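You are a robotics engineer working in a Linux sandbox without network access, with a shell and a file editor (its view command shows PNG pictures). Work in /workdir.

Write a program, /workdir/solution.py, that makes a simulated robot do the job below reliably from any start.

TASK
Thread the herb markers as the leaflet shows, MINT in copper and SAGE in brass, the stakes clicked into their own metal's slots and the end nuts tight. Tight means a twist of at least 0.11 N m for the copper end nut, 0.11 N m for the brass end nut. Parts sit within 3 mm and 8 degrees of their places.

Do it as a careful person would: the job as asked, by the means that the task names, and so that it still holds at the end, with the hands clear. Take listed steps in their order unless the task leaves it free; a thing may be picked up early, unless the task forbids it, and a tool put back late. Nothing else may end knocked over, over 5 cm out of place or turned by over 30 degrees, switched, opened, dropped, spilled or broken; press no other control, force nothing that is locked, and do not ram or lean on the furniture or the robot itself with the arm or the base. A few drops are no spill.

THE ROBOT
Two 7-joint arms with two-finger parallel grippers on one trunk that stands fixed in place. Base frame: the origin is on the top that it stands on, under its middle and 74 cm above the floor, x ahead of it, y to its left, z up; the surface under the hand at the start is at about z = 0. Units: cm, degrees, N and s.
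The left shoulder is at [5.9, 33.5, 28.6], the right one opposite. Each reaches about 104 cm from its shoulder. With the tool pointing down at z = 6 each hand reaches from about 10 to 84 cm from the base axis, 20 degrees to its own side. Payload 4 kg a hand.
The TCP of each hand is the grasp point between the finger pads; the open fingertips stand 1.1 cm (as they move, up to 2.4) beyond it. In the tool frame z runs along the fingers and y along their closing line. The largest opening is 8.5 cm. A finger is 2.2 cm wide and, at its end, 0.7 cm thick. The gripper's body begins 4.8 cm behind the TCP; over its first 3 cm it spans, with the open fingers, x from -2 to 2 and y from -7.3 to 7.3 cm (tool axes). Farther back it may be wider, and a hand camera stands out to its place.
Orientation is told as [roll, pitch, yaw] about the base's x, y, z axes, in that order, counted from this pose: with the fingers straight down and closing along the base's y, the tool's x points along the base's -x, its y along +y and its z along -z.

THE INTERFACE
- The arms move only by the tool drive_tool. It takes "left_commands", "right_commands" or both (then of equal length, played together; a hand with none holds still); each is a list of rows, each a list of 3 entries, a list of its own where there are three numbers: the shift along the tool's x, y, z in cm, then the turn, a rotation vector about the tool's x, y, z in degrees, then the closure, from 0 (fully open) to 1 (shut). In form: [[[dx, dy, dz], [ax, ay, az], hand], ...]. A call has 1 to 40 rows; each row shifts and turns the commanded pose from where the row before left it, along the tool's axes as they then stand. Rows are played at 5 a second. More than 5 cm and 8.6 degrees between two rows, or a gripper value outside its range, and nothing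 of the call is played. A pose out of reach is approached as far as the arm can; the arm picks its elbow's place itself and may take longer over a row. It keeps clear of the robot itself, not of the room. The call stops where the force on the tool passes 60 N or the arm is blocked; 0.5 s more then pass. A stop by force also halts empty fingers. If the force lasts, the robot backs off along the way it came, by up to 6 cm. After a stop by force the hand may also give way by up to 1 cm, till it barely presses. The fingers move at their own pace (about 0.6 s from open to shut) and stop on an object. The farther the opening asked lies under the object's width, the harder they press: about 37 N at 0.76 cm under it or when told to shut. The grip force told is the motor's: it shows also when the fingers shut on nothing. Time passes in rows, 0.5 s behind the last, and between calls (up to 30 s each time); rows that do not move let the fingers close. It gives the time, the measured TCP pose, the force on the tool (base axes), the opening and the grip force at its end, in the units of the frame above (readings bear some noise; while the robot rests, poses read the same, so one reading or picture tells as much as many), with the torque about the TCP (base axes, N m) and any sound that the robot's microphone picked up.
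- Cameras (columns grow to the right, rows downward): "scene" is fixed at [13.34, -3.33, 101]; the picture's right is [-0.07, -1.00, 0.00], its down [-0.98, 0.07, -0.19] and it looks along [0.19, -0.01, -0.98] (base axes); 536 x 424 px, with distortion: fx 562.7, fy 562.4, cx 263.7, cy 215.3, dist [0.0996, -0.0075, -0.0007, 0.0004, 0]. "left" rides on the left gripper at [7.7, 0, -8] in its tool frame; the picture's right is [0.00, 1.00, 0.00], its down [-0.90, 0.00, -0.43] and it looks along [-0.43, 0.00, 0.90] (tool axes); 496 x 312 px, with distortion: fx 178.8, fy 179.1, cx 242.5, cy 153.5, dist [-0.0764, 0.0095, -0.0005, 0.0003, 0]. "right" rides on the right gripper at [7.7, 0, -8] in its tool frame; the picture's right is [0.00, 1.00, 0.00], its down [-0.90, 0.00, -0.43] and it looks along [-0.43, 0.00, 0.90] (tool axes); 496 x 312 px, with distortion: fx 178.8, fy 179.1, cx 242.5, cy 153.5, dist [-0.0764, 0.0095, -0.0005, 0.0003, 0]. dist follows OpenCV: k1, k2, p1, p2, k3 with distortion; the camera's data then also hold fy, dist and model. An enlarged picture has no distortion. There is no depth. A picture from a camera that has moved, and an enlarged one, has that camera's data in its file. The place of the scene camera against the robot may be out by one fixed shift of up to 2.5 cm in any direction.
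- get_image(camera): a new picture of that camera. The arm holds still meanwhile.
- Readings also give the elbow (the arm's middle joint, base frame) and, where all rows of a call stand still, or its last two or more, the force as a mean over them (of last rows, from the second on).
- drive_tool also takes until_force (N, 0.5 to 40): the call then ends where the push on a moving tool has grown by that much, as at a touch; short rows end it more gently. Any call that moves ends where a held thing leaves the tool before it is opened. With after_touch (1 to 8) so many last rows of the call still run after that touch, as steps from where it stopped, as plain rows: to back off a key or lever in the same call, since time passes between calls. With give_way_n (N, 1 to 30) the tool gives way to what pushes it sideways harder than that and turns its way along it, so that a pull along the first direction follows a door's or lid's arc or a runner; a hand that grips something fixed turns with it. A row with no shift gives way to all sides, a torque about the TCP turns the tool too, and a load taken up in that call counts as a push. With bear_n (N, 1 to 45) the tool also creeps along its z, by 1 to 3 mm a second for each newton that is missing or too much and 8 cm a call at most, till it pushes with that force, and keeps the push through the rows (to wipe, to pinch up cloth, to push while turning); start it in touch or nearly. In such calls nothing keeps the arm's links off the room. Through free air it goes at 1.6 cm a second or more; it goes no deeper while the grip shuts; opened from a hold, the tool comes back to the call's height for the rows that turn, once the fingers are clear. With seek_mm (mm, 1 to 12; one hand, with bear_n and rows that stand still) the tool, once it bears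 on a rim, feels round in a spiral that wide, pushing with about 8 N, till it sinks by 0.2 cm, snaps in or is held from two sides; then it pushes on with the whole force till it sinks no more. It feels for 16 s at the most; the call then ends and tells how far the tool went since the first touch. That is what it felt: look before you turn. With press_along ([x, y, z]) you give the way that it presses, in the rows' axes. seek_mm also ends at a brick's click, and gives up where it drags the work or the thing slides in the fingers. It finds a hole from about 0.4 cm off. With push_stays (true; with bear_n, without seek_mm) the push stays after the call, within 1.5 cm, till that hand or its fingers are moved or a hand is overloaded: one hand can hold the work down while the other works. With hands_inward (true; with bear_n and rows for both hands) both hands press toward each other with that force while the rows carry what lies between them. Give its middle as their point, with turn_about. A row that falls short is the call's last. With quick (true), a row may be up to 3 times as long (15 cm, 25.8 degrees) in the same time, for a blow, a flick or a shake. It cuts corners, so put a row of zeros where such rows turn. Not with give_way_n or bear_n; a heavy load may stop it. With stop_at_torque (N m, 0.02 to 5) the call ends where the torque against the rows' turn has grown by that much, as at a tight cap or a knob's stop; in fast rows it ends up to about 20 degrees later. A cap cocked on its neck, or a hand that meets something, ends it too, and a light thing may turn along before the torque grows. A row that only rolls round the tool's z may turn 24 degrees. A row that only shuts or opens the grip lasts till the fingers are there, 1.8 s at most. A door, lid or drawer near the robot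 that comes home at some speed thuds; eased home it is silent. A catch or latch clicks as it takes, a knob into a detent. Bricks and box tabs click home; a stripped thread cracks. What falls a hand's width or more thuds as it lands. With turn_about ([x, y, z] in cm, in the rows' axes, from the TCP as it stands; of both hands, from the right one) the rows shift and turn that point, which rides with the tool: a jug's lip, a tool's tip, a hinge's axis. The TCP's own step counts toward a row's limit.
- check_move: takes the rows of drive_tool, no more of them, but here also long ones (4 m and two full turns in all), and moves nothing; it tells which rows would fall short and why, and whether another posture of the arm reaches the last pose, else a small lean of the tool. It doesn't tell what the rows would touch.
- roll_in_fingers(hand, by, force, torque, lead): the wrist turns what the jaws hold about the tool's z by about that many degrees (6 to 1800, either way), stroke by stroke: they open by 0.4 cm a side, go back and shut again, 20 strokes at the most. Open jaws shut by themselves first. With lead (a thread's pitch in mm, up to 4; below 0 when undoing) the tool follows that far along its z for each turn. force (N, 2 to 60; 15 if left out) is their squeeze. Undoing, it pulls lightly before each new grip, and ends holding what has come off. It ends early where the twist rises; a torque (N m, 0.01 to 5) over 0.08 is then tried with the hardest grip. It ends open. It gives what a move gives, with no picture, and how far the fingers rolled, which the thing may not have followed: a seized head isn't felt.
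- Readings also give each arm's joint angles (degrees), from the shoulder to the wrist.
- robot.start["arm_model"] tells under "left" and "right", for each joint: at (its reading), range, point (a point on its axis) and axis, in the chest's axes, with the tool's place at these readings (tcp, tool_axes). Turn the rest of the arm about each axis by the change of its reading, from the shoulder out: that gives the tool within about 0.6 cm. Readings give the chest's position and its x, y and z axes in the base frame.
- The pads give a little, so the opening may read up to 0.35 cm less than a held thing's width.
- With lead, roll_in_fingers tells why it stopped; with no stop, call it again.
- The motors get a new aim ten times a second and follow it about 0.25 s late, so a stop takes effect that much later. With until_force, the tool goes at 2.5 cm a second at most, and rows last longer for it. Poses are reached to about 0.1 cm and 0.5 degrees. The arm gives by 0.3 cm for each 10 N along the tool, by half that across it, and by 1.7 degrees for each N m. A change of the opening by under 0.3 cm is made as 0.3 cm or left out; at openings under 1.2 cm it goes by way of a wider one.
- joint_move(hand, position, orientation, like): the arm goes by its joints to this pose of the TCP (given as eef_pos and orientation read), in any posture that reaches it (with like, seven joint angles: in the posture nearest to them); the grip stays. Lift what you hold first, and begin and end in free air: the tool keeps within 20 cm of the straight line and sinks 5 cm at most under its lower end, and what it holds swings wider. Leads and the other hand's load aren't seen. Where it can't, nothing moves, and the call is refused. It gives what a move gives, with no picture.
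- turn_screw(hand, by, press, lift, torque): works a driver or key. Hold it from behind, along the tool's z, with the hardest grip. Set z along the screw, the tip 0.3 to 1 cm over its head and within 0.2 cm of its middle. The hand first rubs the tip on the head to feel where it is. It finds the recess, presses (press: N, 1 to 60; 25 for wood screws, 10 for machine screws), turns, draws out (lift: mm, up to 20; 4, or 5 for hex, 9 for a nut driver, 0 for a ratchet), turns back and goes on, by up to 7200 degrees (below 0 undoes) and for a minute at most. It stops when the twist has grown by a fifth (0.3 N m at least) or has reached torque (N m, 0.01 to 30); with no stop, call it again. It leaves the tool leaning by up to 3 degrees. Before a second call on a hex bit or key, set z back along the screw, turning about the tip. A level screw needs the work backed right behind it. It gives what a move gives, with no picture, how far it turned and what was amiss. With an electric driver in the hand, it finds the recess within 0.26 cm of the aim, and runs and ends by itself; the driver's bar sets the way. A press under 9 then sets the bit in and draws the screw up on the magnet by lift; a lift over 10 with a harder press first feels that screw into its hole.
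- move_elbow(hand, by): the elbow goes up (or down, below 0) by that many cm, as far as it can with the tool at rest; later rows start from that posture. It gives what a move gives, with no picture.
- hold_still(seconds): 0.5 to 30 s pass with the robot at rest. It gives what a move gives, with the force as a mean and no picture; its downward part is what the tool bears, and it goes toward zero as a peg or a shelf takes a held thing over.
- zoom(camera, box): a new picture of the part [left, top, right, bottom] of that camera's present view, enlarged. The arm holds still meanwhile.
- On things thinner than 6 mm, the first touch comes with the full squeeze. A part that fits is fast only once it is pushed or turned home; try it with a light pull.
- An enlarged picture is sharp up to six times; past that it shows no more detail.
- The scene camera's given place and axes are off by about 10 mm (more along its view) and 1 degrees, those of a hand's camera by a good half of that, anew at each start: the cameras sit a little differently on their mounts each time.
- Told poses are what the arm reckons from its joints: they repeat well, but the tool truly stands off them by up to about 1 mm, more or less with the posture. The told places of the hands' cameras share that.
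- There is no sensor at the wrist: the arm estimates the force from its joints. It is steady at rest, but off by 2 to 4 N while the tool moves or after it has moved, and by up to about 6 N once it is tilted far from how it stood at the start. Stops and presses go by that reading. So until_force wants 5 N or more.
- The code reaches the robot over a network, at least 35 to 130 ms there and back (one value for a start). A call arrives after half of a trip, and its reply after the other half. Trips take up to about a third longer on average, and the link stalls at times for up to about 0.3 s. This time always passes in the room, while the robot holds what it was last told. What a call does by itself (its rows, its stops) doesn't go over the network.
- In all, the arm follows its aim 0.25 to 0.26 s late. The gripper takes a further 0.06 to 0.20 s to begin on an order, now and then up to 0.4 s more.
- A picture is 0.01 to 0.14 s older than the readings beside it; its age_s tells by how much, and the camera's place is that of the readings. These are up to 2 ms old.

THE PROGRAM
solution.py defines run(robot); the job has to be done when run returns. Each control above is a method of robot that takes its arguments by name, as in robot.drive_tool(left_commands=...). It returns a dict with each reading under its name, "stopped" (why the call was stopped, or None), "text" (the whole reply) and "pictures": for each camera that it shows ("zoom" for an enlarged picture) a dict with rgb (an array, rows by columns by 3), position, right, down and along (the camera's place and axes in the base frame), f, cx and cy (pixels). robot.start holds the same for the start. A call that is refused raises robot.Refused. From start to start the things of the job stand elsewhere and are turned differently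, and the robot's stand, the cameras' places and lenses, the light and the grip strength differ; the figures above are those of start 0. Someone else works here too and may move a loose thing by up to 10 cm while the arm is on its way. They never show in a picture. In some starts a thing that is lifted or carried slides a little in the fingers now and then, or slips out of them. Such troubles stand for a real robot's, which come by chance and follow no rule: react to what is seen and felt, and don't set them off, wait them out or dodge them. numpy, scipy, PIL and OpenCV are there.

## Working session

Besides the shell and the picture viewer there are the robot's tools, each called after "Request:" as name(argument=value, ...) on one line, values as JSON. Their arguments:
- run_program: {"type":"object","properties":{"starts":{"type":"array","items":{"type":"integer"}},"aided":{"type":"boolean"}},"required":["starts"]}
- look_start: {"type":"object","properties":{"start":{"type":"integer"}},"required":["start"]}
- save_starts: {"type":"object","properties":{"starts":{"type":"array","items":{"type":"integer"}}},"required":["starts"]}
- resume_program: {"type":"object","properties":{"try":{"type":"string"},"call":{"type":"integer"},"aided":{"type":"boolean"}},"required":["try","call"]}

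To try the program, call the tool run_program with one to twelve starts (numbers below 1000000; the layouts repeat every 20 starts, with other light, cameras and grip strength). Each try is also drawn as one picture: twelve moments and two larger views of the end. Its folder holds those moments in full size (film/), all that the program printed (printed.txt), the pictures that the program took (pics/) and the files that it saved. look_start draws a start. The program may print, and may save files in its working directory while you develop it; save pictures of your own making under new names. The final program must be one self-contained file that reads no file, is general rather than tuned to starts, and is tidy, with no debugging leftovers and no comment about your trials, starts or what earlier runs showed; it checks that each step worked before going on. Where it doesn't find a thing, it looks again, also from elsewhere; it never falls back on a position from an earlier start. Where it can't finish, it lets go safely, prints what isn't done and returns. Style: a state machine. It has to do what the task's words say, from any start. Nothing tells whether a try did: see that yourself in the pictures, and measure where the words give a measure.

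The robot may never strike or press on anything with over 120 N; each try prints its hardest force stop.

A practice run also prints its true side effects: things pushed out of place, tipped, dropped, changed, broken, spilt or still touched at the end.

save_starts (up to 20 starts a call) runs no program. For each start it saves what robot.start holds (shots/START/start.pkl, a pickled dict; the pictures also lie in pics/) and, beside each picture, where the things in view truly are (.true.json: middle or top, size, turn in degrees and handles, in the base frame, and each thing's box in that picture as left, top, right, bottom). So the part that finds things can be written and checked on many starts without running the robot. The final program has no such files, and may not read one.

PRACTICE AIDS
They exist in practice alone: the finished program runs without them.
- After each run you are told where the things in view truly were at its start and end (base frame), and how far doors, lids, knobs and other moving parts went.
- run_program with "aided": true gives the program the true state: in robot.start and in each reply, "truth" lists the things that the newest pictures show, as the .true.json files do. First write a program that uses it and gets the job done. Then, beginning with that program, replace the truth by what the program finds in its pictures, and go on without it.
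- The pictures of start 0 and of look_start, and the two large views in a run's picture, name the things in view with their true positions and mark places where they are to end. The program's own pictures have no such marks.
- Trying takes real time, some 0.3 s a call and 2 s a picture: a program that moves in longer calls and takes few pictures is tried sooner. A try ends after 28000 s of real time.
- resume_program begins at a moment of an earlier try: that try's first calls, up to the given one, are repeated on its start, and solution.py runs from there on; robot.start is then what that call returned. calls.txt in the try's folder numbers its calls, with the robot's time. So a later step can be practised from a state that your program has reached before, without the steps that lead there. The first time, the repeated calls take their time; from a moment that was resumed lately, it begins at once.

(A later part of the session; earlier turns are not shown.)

```bash
cd /workdir; cat dev/e_fit.py dev/f_rig.py
```

```text
# ---------------------------------------------------------------- fitting outlines to pictures

def crease(a, b, face, other=None, step=0.2):
    """Rows of point, direction and the two faces' normals along a straight edge."""
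    a, b = np.array(a, float), np.array(b, float)
    count = max(int(np.linalg.norm(b - a) / step), 1)
    points = a + np.outer((np.arange(count) + 0.7) / (count + 0.4), b - a)
    return np.hstack([points, np.tile([*unit(b - a), *face, *(face if other is None else other)], (count, 1))])


def rectangle(half_x, half_y, z=0.0, middle=(0, 0), step=0.2):
    corners = np.array([(1, 1, 0), (-1, 1, 0), (-1, -1, 0), (1, -1, 0)]) * (half_x, half_y, 0) + (*middle, z)
    return np.vstack([crease(corners[i - 1], corners[i], Z, step=step) for i in range(4)])


def ring(radius, z, face, other=None, count=20):
    """A round edge about the z axis; the faces' normals are given as outward and upward parts."""
    out = turn(Z, (np.arange(count) + 0.5) * 360 / count) @ X
    normals = [out * n[0] + Z * n[1] for n in (face, face if other is None else other)]
    return np.hstack([out * radius + Z * z, np.cross(Z, out), *normals])


def lathe(profile, count=28):
    """Points and normals of the smooth skin that a profile of radius and height sweeps about z, foot first."""
    profile = np.array(profile, float)
    slope = unit(np.gradient(profile, axis=0))
    out = (turn(Z, np.linspace(0, 360, count + 1)) @ X)[None]
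    points = out * profile[:, None, :1] + Z * profile[:, None, 1:]
    return np.concatenate([points, out * slope[:, None, 1:] - Z * slope[:, None, :1]], axis=-1)


class Shape:
    """The edges and smooth skins of a thing, and the blocks of it that may hide them."""

    def __init__(self, edges, skins=(), screens=()):
        self.edges, self.skins, self.screens = np.vstack(edges), skins, screens

    def outline(self, eye):
        """The points and directions of the lines that show from a place in the thing's own axes."""
        e = self.edges
        rays = unit(eye - e[:, :3])
        rows = [e[np.maximum((rays * e[:, 6:9]).sum(axis=1), (rays * e[:, 9:]).sum(axis=1)) > 0.12, :6]]
        for skin in self.skins:
            facing = ((eye - skin[..., :3]) * skin[..., 3:]).sum(axis=-1)
            for a, b in ((np.s_[:-1], np.s_[1:]), (np.s_[:, :-1], np.s_[:, 1:])):
                cross = facing[a] * facing[b] < 0
                share = (facing[a][cross] / (facing[a][cross] - facing[b][cross]))[:, None]
                limb = skin[a][cross] * (1 - share) + skin[b][cross] * share
                rows.append(np.hstack([limb[:, :3], unit(np.cross(limb[:, 3:], eye - limb[:, :3]))]))
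        rows = np.vstack(rows)
        for screen in self.screens:
            rows = rows[~screen.hides(eye, rows[:, :3])]
        return rows[:, :3], rows[:, 3:]

    def drawn(self, frame, view):
        """The outline's points that the view shows, with their pixels and their normals in the picture."""
        points, along = self.outline(carry(inverse(frame), view.place))
        shown = view.shows(carry(frame, points))
        points, along = points[shown], along[shown]
        at = view.project(carry(frame, points))
        tangents = unit(view.project(carry(frame, points + 0.01 * along)) - at)
        return points, at, tangents[:, ::-1] * (1, -1)


BINS = 12


def edge_maps(view):
    """For each direction, how clearly an edge crosses it at each pixel, from 0 to 1."""
    image = cv2.GaussianBlur(view.rgb, (0, 0), 0.7)
    dx, dy = (cv2.Sobel(image, cv2.CV_32F, *order) / 8 for order in ((1, 0), (0, 1)))
    xx, yy, xy = (dx * dx).sum(axis=2), (dy * dy).sum(axis=2), (dx * dy).sum(axis=2)
    total = xx + yy + 1e-6
    faint = 2.5 * np.sqrt(np.median(total)) + 0.04 * cv2.GaussianBlur(image.max(axis=2), (0, 0), 3) + 0.5
    seen = ndimage.binary_erosion(view.seen, iterations=2)
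    clear = total / (total + faint ** 2) * seen
    angles = np.arange(BINS) * np.pi / BINS
    return np.stack([clear * (((c * c * xx + 2 * c * s * xy + s * s * yy) / total) ** 3 - 0.25)
                     for c, s in zip(np.cos(angles), np.sin(angles))]).astype(np.float32) / 0.75


def bins_of(normals):
    return np.round(np.arctan2(normals[:, 1], normals[:, 0]) * BINS / np.pi).astype(int) % BINS


def search_plane(shape, views, low, high, height, rotations, cm_per_pixel, most=1, apart=3.0):
    """The likeliest poses of a thing whose origin lies in a patch of a level plane, best first."""
    scores = 0
    for view in views:
        above = from_above(view, low, high, height, cm_per_pixel)
        (columns, rows), (u0, v0) = above.size, above.size // 2
        maps = np.pad(edge_maps(above), ((0, 0), (v0, v0), (u0, u0)))
        layers = np.zeros((len(rotations), rows, columns), np.float32)
        for rotation, layer in zip(rotations, layers):
            _, at, normals = shape.drawn(pose(rotation, above.plane[v0, u0]), above)
            for (u, v), k in zip(np.round(at).astype(int), bins_of(normals)):
                layer += maps[k, v:v + rows, u:u + columns] / len(at)
        scores = scores + layers
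    found = []
    for _ in range(most):
        k, v, u = np.unravel_index(scores.argmax(), scores.shape)
        found.append(pose(rotations[k], above.plane[v, u]))
        near = np.linalg.norm(above.plane - above.plane[v, u], axis=-1) < apart
        for rotation, layer in zip(rotations, scores):
            if np.trace(rotation.T @ rotations[k]) > 2.96:
                layer[near] = -1
    return found


def search_steps(shape, frames, view, steps, pivot, size=2.4, cm_per_pixel=0.04):
    """The best pose that one of the steps along a pivot's axes (a shift, then a turn) makes of one of the frames."""
    turns = pivot[:3, :3] @ Rotation.from_rotvec(steps[:, 3:], degrees=True).as_matrix()
    places, shown = carry(pivot, steps[:, :3]), shape.drawn(frames[0], view)[0]
    small = shrunk(view, carry(frames[0], shown.mean(axis=0) if len(shown) else np.zeros(3)), size, cm_per_pixel)
    maps = edge_maps(small)
    scores = np.tile(-0.02 * (steps ** 2 / np.maximum(steps ** 2, 1e-9).max(axis=0)).sum(axis=1), (len(frames), 1))
    for frame, row in zip(frames, scores):
        points, _, normals = shape.drawn(frame, small)
        for point, k in zip(carry(inverse(pivot) @ frame, points), bins_of(normals)):
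            u, v = np.clip(np.round(small.project(places + turns @ point)), 0, small.size - 1).astype(int).T
            row += maps[k, v, u] / len(points)
    k, best = np.unravel_index(scores.argmax(), scores.shape)
    return pose(turns[best], places[best]) @ inverse(pivot) @ frames[k]


def edges_near(shape, frame, view, reach):
    """For each outline point, the edge in the picture within so many pixels across it."""
    points, at, normals = shape.drawn(frame, view)
    if not len(points):
        return points, normals, np.zeros(0), np.zeros(0), np.zeros(0)
    steps = np.arange(-np.ceil(reach) - 2, np.ceil(reach) + 2.1, 0.5)
    lines = at[:, None] + steps[:, None] * normals[:, None]
    beside = (normals[:, ::-1] * (1, -1))[:, None] * np.clip(0.035 * view.scale(frame[:3, 3]), 1, 3)
    profile = sum(sample(view.smooth, lines + k * beside) for k in (-1, -0.5, 0, 0.5, 1)) / 5
    slope, steps = np.linalg.norm(profile[:, 4:] - profile[:, :-4], axis=-1) / 2, steps[2:-2]
    peaks = (slope[:, 1:-1] >= slope[:, :-2]) & (slope[:, 1:-1] > slope[:, 2:])
    faint = 1.5 + 0.02 * profile.max(axis=-1).mean(axis=1)
    merit = peaks * np.sqrt(slope[:, 1:-1]) * np.exp(-(steps[1:-1] / reach) ** 2)
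    rows, k = np.arange(len(points)), merit.argmax(axis=1) + 1
    before, top, after = slope[rows, k - 1], slope[rows, k], slope[rows, k + 1]
    offsets = steps[k] + 0.25 * (before - after) / np.minimum(before - 2 * top + after, -1e-6)
    clear = top ** 2 / (top ** 2 + faint ** 2) * peaks.any(axis=1)
    return points, normals, (at * normals).sum(axis=1) + offsets, clear, offsets


def fit(shape, frame, views, freedom, reaches=(0.15, 0.1, 0.06, 0.04), axes=None, eye=None):
    """Moves a pose till the outline lies on the edges in all views, looking ever less far (in cm) for them.

    Freedom is how far it may be off along and about the axes (its own if none are given).
    With an eye, that camera's error is found as well. Gives the pose and the share of the outline that fits.
    """
    pivot = pose(frame[:3, :3] if axes is None else axes, frame[:3, 3])
    own, first_error = inverse(pivot) @ frame, np.eye(4) if eye is None else eye.error
    spread = np.concatenate([freedom, [0.8, 0.8, 0.8, 1, 1, 1] if eye else []])
    spread = spread * np.resize([1, 1, 1] + [np.pi / 180] * 3, len(spread))
    state = np.zeros(len(spread))

    def placed(values):
        if eye:
            eye.error = first_error @ nudge(values[6:])
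        return pivot @ nudge(values[:6]) @ own

    for reach in reaches:
        pixels = [max(reach * view.scale(frame[:3, 3]), 2.0) for view in views]
        found = [edges_near(shape, placed(state), view, px) for view, px in zip(views, pixels)]
        trust = np.concatenate([f[3] * min(1.0, 40 / max(len(f[3]), 1)) for f in found])
        widths = np.concatenate([np.full(len(f[3]), px / 3) for f, px in zip(found, pixels)])

        def misses(values):
            at = placed(values)
            return np.concatenate([(v.project(carry(at, f[0])) * f[1]).sum(axis=1) - f[2] for v, f in zip(views, found)])

        slopes = np.column_stack([(misses(state + 1e-4 * e) - misses(state)) / 1e-4 for e in np.eye(len(state))])
        for _ in range(4):
            miss = misses(state)
            weighted = slopes.T * trust / (1 + (miss / widths) ** 2) ** 2 / widths ** 2
            state = state - np.linalg.solve(weighted @ slopes + np.diag(spread ** -2.0),
                                            weighted @ miss + state / spread ** 2)
    frame = placed(state)
    return frame, float(np.mean([agreement(shape, frame, view) for view in views]))


def agreement(shape, frame, view, within=0.025):
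    """The share of the outline that has an edge on it."""
    pixels = max(within * view.scale(frame[:3, 3]), 1.0)
    clear, offsets = edges_near(shape, frame, view, 2.5 * pixels)[3:]
    return float((clear * np.exp(-(offsets / pixels) ** 2 / 2)).sum() / max(len(clear), 8))


# ---------------------------------------------------------------- moving and looking

class Setback(Exception):
    """A step did not work; it may be tried again."""


SWIVELS = np.arange(-50.0, 81.0, 10.0)
NO_LOAD = np.zeros((0, 4))


class Rig:
    """The robot with its last readings, the poses it was told to hold and the things around it."""

    def __init__(self, robot):
        self.robot, self.state = robot, robot.start
        chest = pose(np.array(self.state["chest axes"]).T, self.state["chest position"])
        self.arms = {h: Arm(self.state["arm_model"][h], chest) for h in HANDS}
        self.eyes = {h: Eye() for h in HANDS}
        self.aims = {h: self.tool(h) for h in HANDS}
        self.closures = dict.fromkeys(HANDS, 0.0)
        self.loads = dict.fromkeys(HANDS, NO_LOAD)
        self.lenses = {h: self.view(h, self.state["pictures"][h]) for h in HANDS}
        self.mounts = {h: inverse(self.tool(h)) @ self.lenses[h].told for h in HANDS}
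        self.things = {"table": [TABLE]}

    def call(self, name, **arguments):
        try:
            self.state = {**self.state, **getattr(self.robot, name)(**arguments)}
        except self.robot.Refused as refusal:
            raise Setback(f"{name} was refused: {refusal}") from refusal
        return self.state

    def tool(self, hand):
        turned = Rotation.from_euler("xyz", self.state[f"{hand}_orientation"], degrees=True)
        return pose(turned.as_matrix() @ DOWN, self.state[f"{hand}_eef_pos"])

    def joints(self, hand):
        return np.array(self.state[f"{hand}_joint angles"], float)

    def gap(self, hand):
        return float(self.state[f"{hand}_finger_gap"])

    def force(self, hand):
        return np.array(self.state[f"{hand}_wrist_force"], float)

    # --- what is in the way

    def robot_blocks(self, hand):
        """The trunk, both arms' feet and the other arm."""
        other = HANDS[1 - HANDS.index(hand)]
        arm, tool = self.arms[other], self.tool(other)
        elbow, wrist, _ = (a[0] for a in arm.forward(self.joints(other)))
        feet = [Block.capsule(a.shoulder * (1, 1, 0), a.shoulder, 5.5) for a in self.arms.values()]
        limbs = [Block.capsule(arm.shoulder, elbow, 6), Block.capsule(elbow, wrist, 6)]
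        return TRUNK + feet + limbs + [block.moved(tool) for block in hand_blocks(self.gap(other))]

    def blocks(self, but=()):
        return [block for name, blocks in self.things.items() if name not in but for block in blocks]

    def hand_room(self, hand, tools, gap=None, but=(), load=None):
        """The least clearance of the hand and its load at each of the tool poses."""
        balls = hand_balls(self.gap(hand) if gap is None else gap)
        balls = place_balls(tools, np.vstack([balls, self.loads[hand] if load is None else load]))
        return np.minimum(clearance(balls, self.blocks(but)), clearance(balls, self.robot_blocks(hand)) - 0.3)

    def arm_room(self, hand, joints):
        return clearance(arm_balls(self.arms[hand], joints), self.blocks() + self.robot_blocks(hand))

    def posture(self, hand, tools):
        """The best joint angles for the first of the poses that serve for all of them, and their cost."""
        arm = self.arms[hand]
        options = np.stack([arm.postures(tool, SWIVELS) for tool in tools])
        slack = arm.slack(options).min(axis=0)
        room = self.arm_room(hand, options.reshape(-1, 7)).reshape(len(tools), -1).min(axis=0)
        jumps = np.abs(options - options[0]).max(axis=(0, 2))
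        lift, twist = options[..., 1].min(axis=0), options[..., 5].min(axis=0)
        fit = (slack >= (10, 6, 10, 2.5, 10, 5, 10)).all(axis=1) & (room > 1) & (jumps < 100) & (twist > 12)
        cost = (np.maximum(1 - slack / (30, 20, 30, 10, 30, 20, 40), 0) ** 2).sum(axis=1) * 3
        cost += ((SWIVELS - 25) / 50) ** 2 + np.maximum(1 - room / 6, 0)
        cost += np.maximum(1 - lift / 15, 0) + np.maximum(1 - twist / 35, 0)
        cost += np.abs(options[0] - self.joints(hand)).max(axis=1) / 300
        best = int(np.argmin(np.where(fit, cost, np.inf)))
        return (options[0, best], float(cost[best])) if fit[best] else (None, np.inf)

    # --- moves

    def settle(self, hand, aim):
        """Keeps the commanded pose unless the tool has ended elsewhere."""
        tool = self.tool(hand)
        near = np.linalg.norm(tool[:3, 3] - aim[:3, 3]) < 0.1 and turn_between(tool, aim) < 0.45
        self.aims[hand] = aim if near else tool

    def drive(self, hand, rows, **options):
        self.call("drive_tool", **{f"{hand}_commands": rows}, **options)

    def rest_rows(self, hand, count):
        return [[[0.0] * 3, [0.0] * 3, self.closures[hand]]] * count

    def glide(self, hand, goal, step=2.5, **options):
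        """A straight move; tells whether it got there."""
        start = self.aims[hand]
        shift = goal[:3, 3] - start[:3, 3]
        twist = Rotation.from_matrix(start[:3, :3].T @ goal[:3, :3]).as_rotvec()
        count = int(np.clip(np.ceil(max(np.linalg.norm(shift) / step, np.degrees(np.linalg.norm(twist)) / 6)), 1, 40))
        axes = start[:3, :3] @ Rotation.from_rotvec(np.outer(np.arange(count) / count, twist)).as_matrix()
        self.drive(hand, [[(shift @ a / count).tolist(), np.degrees(twist / count).tolist(), self.closures[hand]]
                          for a in axes], **options)
        self.settle(hand, goal)
        tool = self.tool(hand)
        return not self.state["stopped"] and np.linalg.norm(tool[:3, 3] - goal[:3, 3]) < 0.4

    def go(self, hand, goal, step=2.5):
        """A straight move through free air."""
        if not self.glide(hand, goal, step) and (self.state["stopped"] or not self.glide(hand, goal, step)):
            raise Setback(f"the {hand} hand did not get to its goal ({self.state['stopped'] or 'out of reach'})")

    def grip(self, hand, gap):
        self.closures[hand] = float(np.clip(1 - gap / OPEN, 0, 1))
        self.drive(hand, self.rest_rows(hand, 1))
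        return self.gap(hand)

    def path_is_free(self, hand, start, end):
        """Whether the arm can turn its joints evenly from one posture to another."""
        path = np.linspace(start, end, 8 + int(np.abs(end - start).max() / 2))
        tools = self.arms[hand].forward(path)[2]
        room = np.minimum(self.hand_room(hand, tools), self.arm_room(hand, path))
        places = tools[:, :3, 3]
        from_ends = np.minimum(np.linalg.norm(places - places[0], axis=1) + 2 * room[0],
                               np.linalg.norm(places - places[-1], axis=1) + 2 * room[-1])
        return bool((room >= np.minimum(from_ends / 2 - 0.3, 2.5)).all())

    def stages(self, hand, start, end):
        """Postures along an even turn of the joints, so close that the tool goes nearly straight between them."""
        places = self.arms[hand].forward(np.linspace(start, end, 21))[2][:, :3, 3]
        stray = np.linalg.norm(places - np.linspace(places[0], places[-1], 21), axis=1).max()
        if stray < 14 and min(places[0, 2], places[-1, 2]) - places[:, 2].min() < 3.5:
            return [end]
        return self.stages(hand, start, (start + end) / 2) + self.stages(hand, (start + end) / 2, end)

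    def route(self, hand, goal, posture):
        """Postures to pass through, ending with the given one."""
        start, here = self.joints(hand), self.tool(hand)
        if self.path_is_free(hand, start, posture):
            return [posture]
        arm, stops = self.arms[hand], []
        middle = arm.forward((start + posture) / 2)[2][0]
        for height, frame in itertools.product((22, 30, 38), (goal, here, middle)):
            raised = shifted(frame, Z * max(height - frame[2, 3], 3))
            stops.append(self.posture(hand, [raised])[0])
        for yaw in (0, 90, -90, 180):
            stops.append(self.posture(hand, [pose(downward(yaw), (32, 17 * arm.side, 34))])[0])
        stops = [stop for stop in stops if stop is not None]
        firsts = [stop for stop in stops if self.path_is_free(hand, start, stop)]
        lasts = [stop for stop in stops if self.path_is_free(hand, stop, posture)]
        pairs = sorted(itertools.product(firsts, lasts), key=lambda pair: 20 * (pair[0] is not pair[1]) + sum(
            np.abs(a - b).max() for a, b in zip((start, *pair), (*pair, posture))))
        for first, last in pairs:
            if first is last:
                return [first, posture]
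            if self.path_is_free(hand, first, last):
                return [first, last, posture]
        raise Setback(f"there is no free way for the {hand} arm")

    def joint_move(self, hand, goal, posture):
        angles = Rotation.from_matrix(goal[:3, :3] @ DOWN).as_euler("xyz", degrees=True)
        self.call("joint_move", hand=hand, position=goal[:3, 3].tolist(), orientation=angles.tolist(),
                  like=posture.tolist())
        self.settle(hand, goal)
        if self.state["stopped"]:
            raise Setback(f"the {hand} arm was stopped: {self.state['stopped']}")

    def travel(self, hand, goal, posture=None):
        """Takes the tool to a pose, round whatever is in the way."""
        posture = self.posture(hand, [goal])[0] if posture is None else posture
        if posture is None:
            raise Setback(f"the {hand} arm cannot reach its goal")
        way = [self.joints(hand)] + self.route(hand, goal, posture)
        for stop in [stop for a, b in zip(way, way[1:]) for stop in self.stages(hand, a, b)][:-1]:
            self.joint_move(hand, self.arms[hand].forward(stop)[2][0], stop)
        self.joint_move(hand, goal, posture)

    def park(self, hand):
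        """Takes a hand to its own side, out of the other's way."""
        place = (38, 32 * self.arms[hand].side, 30)
        if np.linalg.norm(self.tool(hand)[:3, 3] - place) > 3:
            goals = [pose(downward(yaw), place) for yaw in range(0, 360, 30)]
            self.travel(hand, min(goals, key=lambda goal: self.posture(hand, [goal])[1]))

    # --- pictures

    def view(self, hand, picture):
        tool = self.tool(hand)
        return View(picture, self.eyes[hand], tool, [s.moved(tool) for s in hand_screens(self.gap(hand))])

    def look(self, hand, points, spare=0.0):
        """An enlarged picture that takes in the points with so many cm to spare."""
        lens, points = self.lenses[hand], np.atleast_2d(points)
        local = carry(inverse(self.tool(hand) @ self.mounts[hand] @ lens.eye.error), points)
        at = np.clip(lens.pixels(local), 0, lens.size)
        extent = np.ptp(at, axis=0) + 2 * spare * lens.focal[0] / max(np.linalg.norm(local, axis=1).min(), 1.0)
        size = lens.size * np.clip((extent / lens.size).max(), 1 / 6, 1)
        corner = np.clip((at.min(axis=0) + at.max(axis=0) - size) / 2, 0, lens.size - size)
        box = [int(round(v)) for v in (*corner, *(corner + size))]
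        return self.view(hand, self.call("zoom", camera=hand, box=box)["pictures"]["zoom"])

    @staticmethod
    def viewpoint(target, distance, yaw, lean=0.0, aside=0.0):
        """The tool pose from which the camera sees a target clear of the fingers."""
        rotation = downward(yaw, lean)
        return pose(rotation, np.asarray(target) - rotation @ (CAMERA + distance * unit((-0.2, 0, 1)) + aside * Y))
```

```bash
cd /workdir; cat dev/g_shapes.py dev/h_calib.py dev/i_survey.py dev/j_parts.py
```

```text
# ---------------------------------------------------------------- the things of the kit

JIG_TOP, SLOT_OFFSET = 7.4, 4.5
BLADE, COLLAR, ROD_TIP = 6.2, 1.2, 10.4


def jig_shape():
    """The top of the jig; x runs along the slots."""
    edges = [rectangle(7.985, 3.18, step=0.53)]
    for side, half in itertools.product((1, -1), ((1.977, 1.576), (0.77, 0.2))):
        edges.append(rectangle(*half, middle=(side * SLOT_OFFSET, 0), step=0.23))
    return Shape(edges)


def stake_shape():
    """From the collar's underside, z runs up the rod and x across the blade."""
    width, thick = 0.69, 0.11
    out, end = turn(Y, np.linspace(90, 270, 11)) @ Z, (width - BLADE) * Z
    edges = [ring(0.89, COLLAR - 0.12, (1, 0), (0.7, 0.7)), ring(0.78, COLLAR, (0, 1))]
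    for face in (Y, -Y):
        edges += [crease(width * side + thick * face - 0.1 * Z, width * side + thick * face + end, face, side, 0.37)
                  for side in (X, -X)]
        edges.append(np.hstack([end + thick * face + width * out, np.cross(Y, out), np.tile(face, (len(out), 1)), out]))
    collar, arc = [(0.6, 0), (0.78, 0), (0.86, 0.03), (0.89, 0.13), (0.89, 0.45)], np.radians([0, 25, 50, 75, 89])
    skins = [lathe(collar + [(0.89, 0.75), (0.89, COLLAR - 0.12)]),
             lathe([(0.24, z) for z in np.linspace(COLLAR + 0.5, ROD_TIP - 0.5, 18)]),
             lathe(np.column_stack([0.25 * np.cos(arc), ROD_TIP - 0.25 + 0.25 * np.sin(arc)]), 8),
             np.array([np.hstack([end + y * Y + width * out, out]) for y in np.linspace(-0.07, 0.07, 8)])]
    return Shape(edges, skins, [Block.between((-0.6, -0.6, 0.08), (0.6, 0.6, 1.0))])


def cube_shape(holes):
    edges = [ring(0.31, side * 0.9, (0, side), count=12) for side in holes]
    for a, b in itertools.combinations(np.vstack([np.eye(3), -np.eye(3)]), 2):
        if a @ b == 0:
            along = 0.8 * np.cross(a, b)
            edges.append(crease(0.88 * (a + b) - along, 0.88 * (a + b) + along, a, b, 0.22))
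    return Shape(edges)


def glass_shape():
    heights = np.linspace(-1, 1, 7)
    edges = [edge for side in (1, -1) for edge in (ring(0.75, side * 0.61, (0, side), (0.87, 0.5 * side), 24),
                                                   ring(0.3, side * 0.61, (0, side), count=14))]
    return Shape(edges, [lathe(np.column_stack([0.92 - 0.17 * heights ** 2, 0.61 * heights]))])


def nut_shape():
    arc = np.radians(np.linspace(20, 88, 7))
    skins = [lathe([(0.83, z) for z in np.linspace(-0.89, 0.25, 7)]),
             lathe(np.column_stack([0.8 * np.cos(arc), 0.24 + 0.67 * np.sin(arc)]))]
    return Shape([ring(0.83, -0.89, (0, -1), (1, 0), 24), ring(0.83, 0.25, (1, 0), (0.6, 0.8), 24)], skins,
                 [Block.between((-0.55, -0.55, -0.8), (0.55, 0.55, 0.55))])


JIG, STAKE, GLASS, NUT = jig_shape(), stake_shape(), glass_shape(), nut_shape()
CUBE, PLAIN_CUBE = cube_shape((1, -1)), cube_shape(())


def settle_eye(views, jig):
    """Finds where a hand's camera truly sits, and the jig's pose, from views of the jig."""
    eye, corners, seen = views[0].eye, grid((-7, 7), (-3, 3), [0.0]), []
    for view in views:
        yaws = heading(jig[:3, 0]) + np.arange(-3, 3.1, 1.5)
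        found = search_plane(JIG, [view], jig[:2, 3] - 11, jig[:2, 3] + 11, JIG_TOP, turn(Z, yaws), 0.12)[0]
        seen.append(inverse(view.frame) @ fit(JIG, found, [view], (1, 1, 1, 2, 2, 3), (0.3, 0.2, 0.1, 0.05))[0])

    def moved(state):
        return jig @ pose(turn(Z, state[9]), state[6:9])

    def misses(state):
        rows = [carry(view.told @ nudge(state[:6]) @ local, corners) - carry(moved(state), corners)
                for view, local in zip(views, seen)]
        return np.concatenate([np.ravel(rows), 5 * state[3:6]])

    state = optimize.least_squares(misses, np.zeros(10), loss="soft_l1", f_scale=0.2).x
    eye.error = nudge(state[:6])
    return fit(JIG, moved(state), views, (1, 1, 1, 0.01, 0.01, 2), (0.12, 0.08, 0.06, 0.04), eye=eye)


# ---------------------------------------------------------------- surveying the table

LOW, HIGH = np.array([4.0, -62.0]), np.array([62.0, 56.0])
BOARD_TOP, RIM = 0.8, 0.55
BOARD_HALVES = {"left": (9.0, 11.0), "right": (11.0, 10.0)}


def find_level(shape, views, low, high, height, yaws):
    """The level pose of a flat outline that fits best in any of the views, and how well it fits."""
    found = []
    for view in views:
        guess = search_plane(shape, [view], low, high, height, turn(Z, yaws), 0.17)[0]
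        frame, share = fit(shape, guess, [view], (1, 1, 0.4, 0.01, 0.01, 3), (0.3, 0.2, 0.2))
        found.append((pose(frame[:3, :3], (*frame[:2, 3], height)),
                      share * view.shows(carry(frame, shape.edges[:, :3])).mean()))
    return max(found, key=lambda pair: pair[1])


def find_board(side, views):
    half_x, half_y = BOARD_HALVES[side]
    shape = Shape([rectangle(half_x - inset, half_y - inset, step=0.8) for inset in (0, RIM)])
    low, high = ((5, -5), (60, 55)) if side == "left" else ((5, -55), (60, 5))
    return find_level(shape, views, low, high, BOARD_TOP, np.arange(-12, 12.1, 1))


def find_leaflet(views):
    """The leaflet's frame: the middle of its foot, with z up its sloping face. It is whiter than what borders it."""
    foot, up = np.linspace(-20.3, 20.3, 16), np.linspace(1, 9, 6)
    inside = np.vstack([grid([0], foot, [0.5]), grid([0], (-20.6, 20.6), up)])
    outside = np.vstack([grid([-0.35], foot, [-0.6]), grid([0], (-21.7, 21.7), up)])
    places = grid(np.arange(25, 66, 0.5), np.arange(-25, 25.1, 0.75), [0.0])
    best = (-np.inf, None)
    whiteness = [np.dstack([np.log(v.smooth.min(axis=2) + 8), 1.5 * np.log((v.smooth[..., 2] + 8) / (v.smooth[..., 0] + 8))])
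                 for v in views]
    for yaw in np.arange(-8, 8.1, 2):
        rotation = turn(Z, yaw) @ turn(Y, 30)
        inner, outer = (places[:, None] + points @ rotation.T for points in (inside, outside))
        scores = sum((np.clip((view.colours(inner, white) - view.colours(outer, white)).min(axis=-1), -0.1, 0.25)
                      * view.shows(inner)).mean(axis=1) for view, white in zip(views, whiteness)) / len(views)
        best = max(best, (scores.max(), pose(rotation, places[scores.argmax()])), key=lambda pair: pair[0])
    return best[::-1]


def chroma(rgb):
    return (rgb + 4) / (rgb + 4).sum(axis=-1, keepdims=True)


class Heaps:
    """Crumpled cloths: large patches unlike the table in colour, taken to rise from their edges."""

    CELL, SLOPE, TOP = 0.5, 1.2, 11.0

    def __init__(self, views, known):
        votes = 0
        self.corner = HIGH + 12
        for view in views:
            above = from_above(view, LOW - 12, self.corner, 0.0, self.CELL)
            free = above.seen & ~np.any([block.hides(view.place, above.plane) for block in known], axis=0)
            colour = chroma(above.rgb)
            odd = np.linalg.norm(colour - np.median(colour[free], axis=0), axis=-1) > 0.13
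            votes = votes + free * np.where(odd, 1.0, -1.0)
        cloth = ndimage.binary_opening(ndimage.binary_closing(votes > 0, iterations=1), np.ones((7, 7)))
        cloth[0, 0] = True
        self.outside = self.CELL * (ndimage.distance_transform_edt(~cloth) - ndimage.distance_transform_edt(cloth))

    def distance(self, points):
        cells = np.clip(np.round((self.corner - points[..., :2]) / self.CELL), 0, np.array(self.outside.shape) - 1)
        outside = self.outside[tuple(np.moveaxis(cells.astype(int), -1, 0))]
        return np.maximum((self.SLOPE * outside + points[..., 2] - 1.5) / np.hypot(self.SLOPE, 1), points[..., 2] - self.TOP)


def spots_in(view, low, high, screens, cell=0.15):
    """Places, colours and contrasts of bead-sized patches that stand out from what lies round them."""
    above = from_above(view, low, high, 1.6, cell)
    light = np.log(cv2.GaussianBlur(above.rgb, (0, 0), 0.1 / cell) + 10)
    mean = light.mean(axis=2, keepdims=True)
    features = np.concatenate([2.0 * (light - mean), 0.8 * mean], axis=2)
    inner, reach = cv2.GaussianBlur(features, (0, 0), 0.25 / cell), int(2.1 / cell)
    wide = np.pad(inner, ((reach, reach), (reach, reach), (0, 0)), mode="edge")
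    rows, columns = inner.shape[:2]
    offsets = np.round(reach * (1 + turn(Z, np.arange(0, 360, 7.5)) @ X)[:, :2]).astype(int)
    unlike = np.min([((inner - wide[v:v + rows, u:u + columns]) ** 2).sum(axis=2) for u, v in offsets], axis=0)
    contrast = cv2.GaussianBlur(np.sqrt(unlike), (0, 0), 0.5 / cell)
    contrast *= ndimage.binary_erosion(above.seen, iterations=int(1 / cell))
    for screen in screens:
        contrast *= ~screen.hides(view.place, above.plane)
    peaks = (contrast == ndimage.maximum_filter(contrast, int(2.4 / cell))) & (contrast > 0.07)
    disc = grid(*[np.arange(-4, 5)] * 2)
    disc = disc[np.abs(np.hypot(*disc.T) - 3.5) < 1] * 0.15 / cell
    return [(above.plane[v, u], np.median(sample(above.rgb, (disc + (u, v))[None])[0], axis=0), contrast[v, u])
            for v, u in np.argwhere(peaks)]


# ---------------------------------------------------------------- telling the small parts apart

def oval(half_x, half_y, first, last):
    angles = np.radians(np.linspace(first, last, 15))
    return [*zip(half_x * np.cos(angles), half_y * np.sin(angles))]


STROKES = {
    "M": [[(-.45, -.45), (-.42, .45), (0, -.45), (.42, .45), (.45, -.45)]],
    "I": [[(0, -.45), (0, .45)]],
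    "N": [[(-.35, -.45), (-.34, .45), (.34, -.45), (.35, .45)]],
    "T": [[(-.37, .44), (.37, .44)], [(0, .44), (0, -.45)]],
    "S": [[(.31, .3), (.2, .43), (0, .46), (-.21, .41), (-.3, .25), (-.21, .1), (.25, -.04), (.35, -.22), (.26, -.4),
           (0, -.46), (-.24, -.41), (-.35, -.28)]],
    "A": [[(-.41, -.45), (0, .47), (.41, -.45)], [(-.27, -.17), (.27, -.17)]],
    "G": [oval(.41, .45, 40, 320) + [(.42, -.28), (.42, -.05), (.1, -.05)]],
    "E": [[(.33, .44), (-.32, .44), (-.32, -.44), (.36, -.44)], [(-.32, 0), (.3, 0)]],
    "O": [oval(.42, .45, 0, 360)],
    "R": [[(-.38, -.45), (-.38, .44), (.1, .44), (.28, .37), (.33, .2), (.27, .04), (.1, -.04), (-.38, -.04)],
          [(.08, -.04), (.36, -.45)]],
    "hole": [oval(.2, .2, 0, 360), [(-.1, 0), (.1, 0)]],
}
DARK_MARKS = ("I", "N", "A", "O", "hole")
FACE_STEPS = np.linspace(-0.77, 0.77, 18)
FACES = [(X, Z), (Y, Z), (-X, Z), (-Y, Z), (Z, X), (-Z, X)]
FACE_POINTS = np.array([0.9 * out + grid(-FACE_STEPS, FACE_STEPS) @ [up, np.cross(up, out)] for out, up in FACES])
UPENDINGS = [swing(Z, out).round() for out, _ in FACES]


def pattern(mark, blur):
    """A face's brightness at its sample points, with a mean of nought."""
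    canvas = np.zeros((201, 201), np.uint8)
    cv2.polylines(canvas, [np.int32(np.round(100 + np.array(line) * (100, -100))) for line in STROKES[mark]], False, 255, 19)
    ink = sample(cv2.GaussianBlur(np.float32(canvas), (0, 0), 100 * blur), 100 + 100 * grid(FACE_STEPS, FACE_STEPS)[:, ::-1])
    return unit(ink - ink.mean()) * (-1 if mark in DARK_MARKS else 1)


PATTERNS = {mark: pattern(mark, 0.06) for mark in STROKES}


def faces_seen(frame, views):
    """Each view with a face of the cube that it shows, and that face's share of all that is shown."""
    rows = []
    for view, (k, (out, _)) in itertools.product(views, enumerate(FACES)):
        facing = unit(carry(inverse(frame), view.place) - 0.9 * out) @ out
        if facing > 0.17 and view.shows(carry(frame, FACE_POINTS[k, ::5])).mean() > 0.8:
            rows.append((view, k, np.sqrt(facing)))
    return [(view, k, weight / sum(row[2] for row in rows)) for view, k, weight in rows]


def face_misses(frames, faces, letter):
    """For each pose of a lettered cube, what its marks leave unexplained in the colours of its faces."""
    rows = []
    for view, k, weight in faces:
        colours = view.colours(FACE_POINTS[k] @ frames[:, :3, :3].transpose(0, 2, 1) + frames[:, None, :3, 3])
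        colours = colours - colours.mean(axis=1, keepdims=True)
        colours /= np.sqrt((colours ** 2).sum(axis=(1, 2), keepdims=True) + 500)
        mark = PATTERNS[letter if k < 4 else "hole"]
        ink = unit(np.maximum(mark @ colours, 0) + 1e-6)
        rows.append(np.sqrt(weight / 2) * (colours - mark[:, None] * ink[:, None]).reshape(len(frames), -1))
    return np.hstack(rows) if rows else np.ones((len(frames), 1))


def align_cube(frame, views, letter, moves, rounds):
    """Moves a cube by the given small moves till its marks lie on the pictures'; gives its pose and match."""
    faces = faces_seen(frame, views)

    def moved(amounts):
        steps, frames = amounts @ moves, np.tile(frame, (len(amounts), 1, 1))
        frames[:, :3, :3] = Rotation.from_rotvec(steps[:, 3:], degrees=True).as_matrix() @ frame[:3, :3]
        frames[:, :3, 3] += steps[:, :3]
        return frames

    for _ in range(rounds):
        misses = face_misses(moved(np.vstack([np.zeros(len(moves)), np.eye(len(moves)), -np.eye(len(moves))])), faces, letter)
        slopes = np.subtract(*np.split(misses[1:], 2)) / 2
        step = np.linalg.solve(slopes @ slopes.T + 2e-4 * np.eye(len(moves)), -slopes @ misses[0])
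        frames = moved(np.outer((0, 0.5, 1, 2, 4), step))
        matches = 1 - (face_misses(frames, faces, letter) ** 2).sum(axis=1)
        frame = frames[matches.argmax()]
        if matches.max() - matches[0] < 3e-4:
            break
    return frame, float(matches.max())


def read_cube(views, seeds, letters, moves):
    """The letter, pose and match of the cube that fits best, starting from poses of its bare outline."""
    found = [(letter, seed @ pose(upending), 0) for seed in seeds for upending in UPENDINGS for letter in letters]
    for keep, rounds in ((len(found), 2), (8, 4), (3, 10)):
        found = sorted(((letter, *align_cube(frame, views, letter, moves, rounds)) for letter, frame, _ in found[:keep]),
                       key=lambda row: -row[2] - 0.01 * row[1][2, 2])
    return found[0]


def tint_of(rgb):
    """A colour as a point whose angle is its hue and whose distance from nought is its strength."""
    red, green, blue = np.log(np.asarray(rgb) + 6)
    return np.array([red - (green + blue) / 2, 0.866 * (green - blue)])


def tint_at(views, point):
    discs = [shrunk(view, point, 0.7, 0.07).rgb for view in views]
    band = np.abs(np.hypot(*(np.indices(discs[0].shape[:2]) - len(discs[0]) // 2)) - 7.5) < 2
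    return tint_of(np.median(np.vstack([disc[band] for disc in discs]), axis=0))


class Kind:
    """A sort of small part. Its frame lies in its middle, with z up its hole."""

    def __init__(self, name, shape, hue, strength, letter=None):
        self.name, self.shape, self.hue, self.strength, self.letter = name, shape, hue, strength, letter
        self.half, self.radius, self.hold = {CUBE: (0.9, 0.9, 0.2), GLASS: (0.6, 0.92, 0.3), NUT: (0.9, 0.84, 0.6)}[shape]
        self.ups = [Z, -Z] if shape is GLASS or letter in ("I", "N", "O") else [Z]

    def unlike(self, tint):
        along, across = turn(Z, -self.hue)[:2, :2] @ tint - (self.strength, 0)
        return float(np.hypot(along / (0.08 + 0.22 * self.strength), across / (0.07 + 0.05 * self.strength)))

    def depth(self, frame):
        """How far the part reaches below its middle."""
        up = np.abs(frame[2, :3])
        if self.letter:
            return self.half * up.sum()
        return self.half * up[2] + self.radius * np.hypot(*up[:2])


CUBES = {letter: Kind(f"{letter} bead", CUBE, hue, strength, letter) for letter, hue, strength in (
    ("M", 0, 0.73), ("A", 35, 0.93), ("I", 54, 1.0), ("G", 131, 0.53), ("T", 179, 0.84), ("E", 217, 0.75),
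    ("S", 271, 0.54), ("N", 323, 0.34), ("O", 0, 0.0), ("R", 217, 0.1))}
GLASS_BEAD = Kind("glass bead", GLASS, 127, 0.26)
NUTS = {"copper": Kind("copper end nut", NUT, 25, 0.7), "brass": Kind("brass end nut", NUT, 50, 0.83)}
KINDS = [*CUBES.values(), GLASS_BEAD, *NUTS.values()]


def tiltings(tilts, step):
    """Rotations that tip z by each of the angles in all directions, about a step apart."""
    return [turn(turn(Z, side) @ X, tilt) for tilt in tilts
            for side in np.linspace(0, 360, max(int(360 * np.sin(np.radians(tilt)) / step), 1), endpoint=False)]


LEVEL_CUBES = list(turn(Z, np.arange(0, 90, 4.5)))
TIPPED_CUBES = [tip @ spin for tip in tiltings((22, 33, 44), 11) for spin in turn(Z, np.arange(0, 90, 10.0))]
LYING_ROUNDS, TIPPED_ROUNDS = tiltings([90], 10), tiltings((25, 35, 45, 60), 10)
FREE_MOVES = np.diag([0.03, 0.03, 0.05, 2, 2, 2])
LEVEL_MOVES = FREE_MOVES[[0, 1, 2, 5]]
CUBE_MATCH, ROUND_MATCH = 0.78, 0.42


def recognise(views, point, tint, floors):
    """The kind and pose of the part near a point and whether it lies level, or None if there is no such thing.

    Floors are the heights of what it may lie on; where there are several, it may lean from one on to another.
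    """
    kinds = sorted(KINDS, key=lambda kind: kind.unlike(tint))[:3]
    small = [shrunk(view, point, 3.0, 0.04) for view in views]

    def seeds(shape, rotations, rise, level, most):
        return [seed for floor in (floors if level else floors[:1]) for seed in search_plane(
            shape, views, point[:2] - 2.8, point[:2] + 2.8, floor + rise, rotations, 0.06, most, 0.2)]

    def cube(level):
        starts = seeds(PLAIN_CUBE, LEVEL_CUBES, 0.85, True, 3) if level else seeds(PLAIN_CUBE, TIPPED_CUBES, 1.2, False, 6)
        letter, frame, match = read_cube(small, starts, [kind.letter for kind in kinds if kind.letter],
                                         LEVEL_MOVES if level else FREE_MOVES)
        return match - CUBE_MATCH - 0.03 * (not level), CUBES[letter], frame, level

    def round_part(level):
        kind, lean = next(kind for kind in kinds if not kind.letter), 0.01 if level else 8
        starts = (seeds(kind.shape, [np.eye(3)], kind.half, True, 2) + seeds(kind.shape, LYING_ROUNDS, kind.radius, True, 2)
                  if level else seeds(kind.shape, TIPPED_ROUNDS, kind.half + 0.35, False, 4))
        frame, match = max((fit(kind.shape, seed, views, (0.3, 0.3, 0.15, lean, lean, 8), (0.1, 0.07, 0.05, 0.04), np.eye(3))
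                            for seed in starts), key=lambda pair: pair[1])
        kind = min((other for other in KINDS if other.shape is kind.shape),
                   key=lambda other: other.unlike(tint_at(views, frame[:3, 3])))
        return match - ROUND_MATCH - 0.1 * (not level), kind, frame, level

    for reader in [cube] + [round_part] * any(not kind.letter for kind in kinds):
        found = reader(True)
        if len(floors) > 1 or found[0] < 0.05:
            found = max(found, reader(False), key=lambda row: row[0])
        print('   ', reader.__name__, found[1].name, round(found[0], 2), found[3], end='')
        if found[0] > 0 and found[1].unlike(tint_at(views, found[2][:3, 3])) < 3.5:
            return found[1:]
    return None
```

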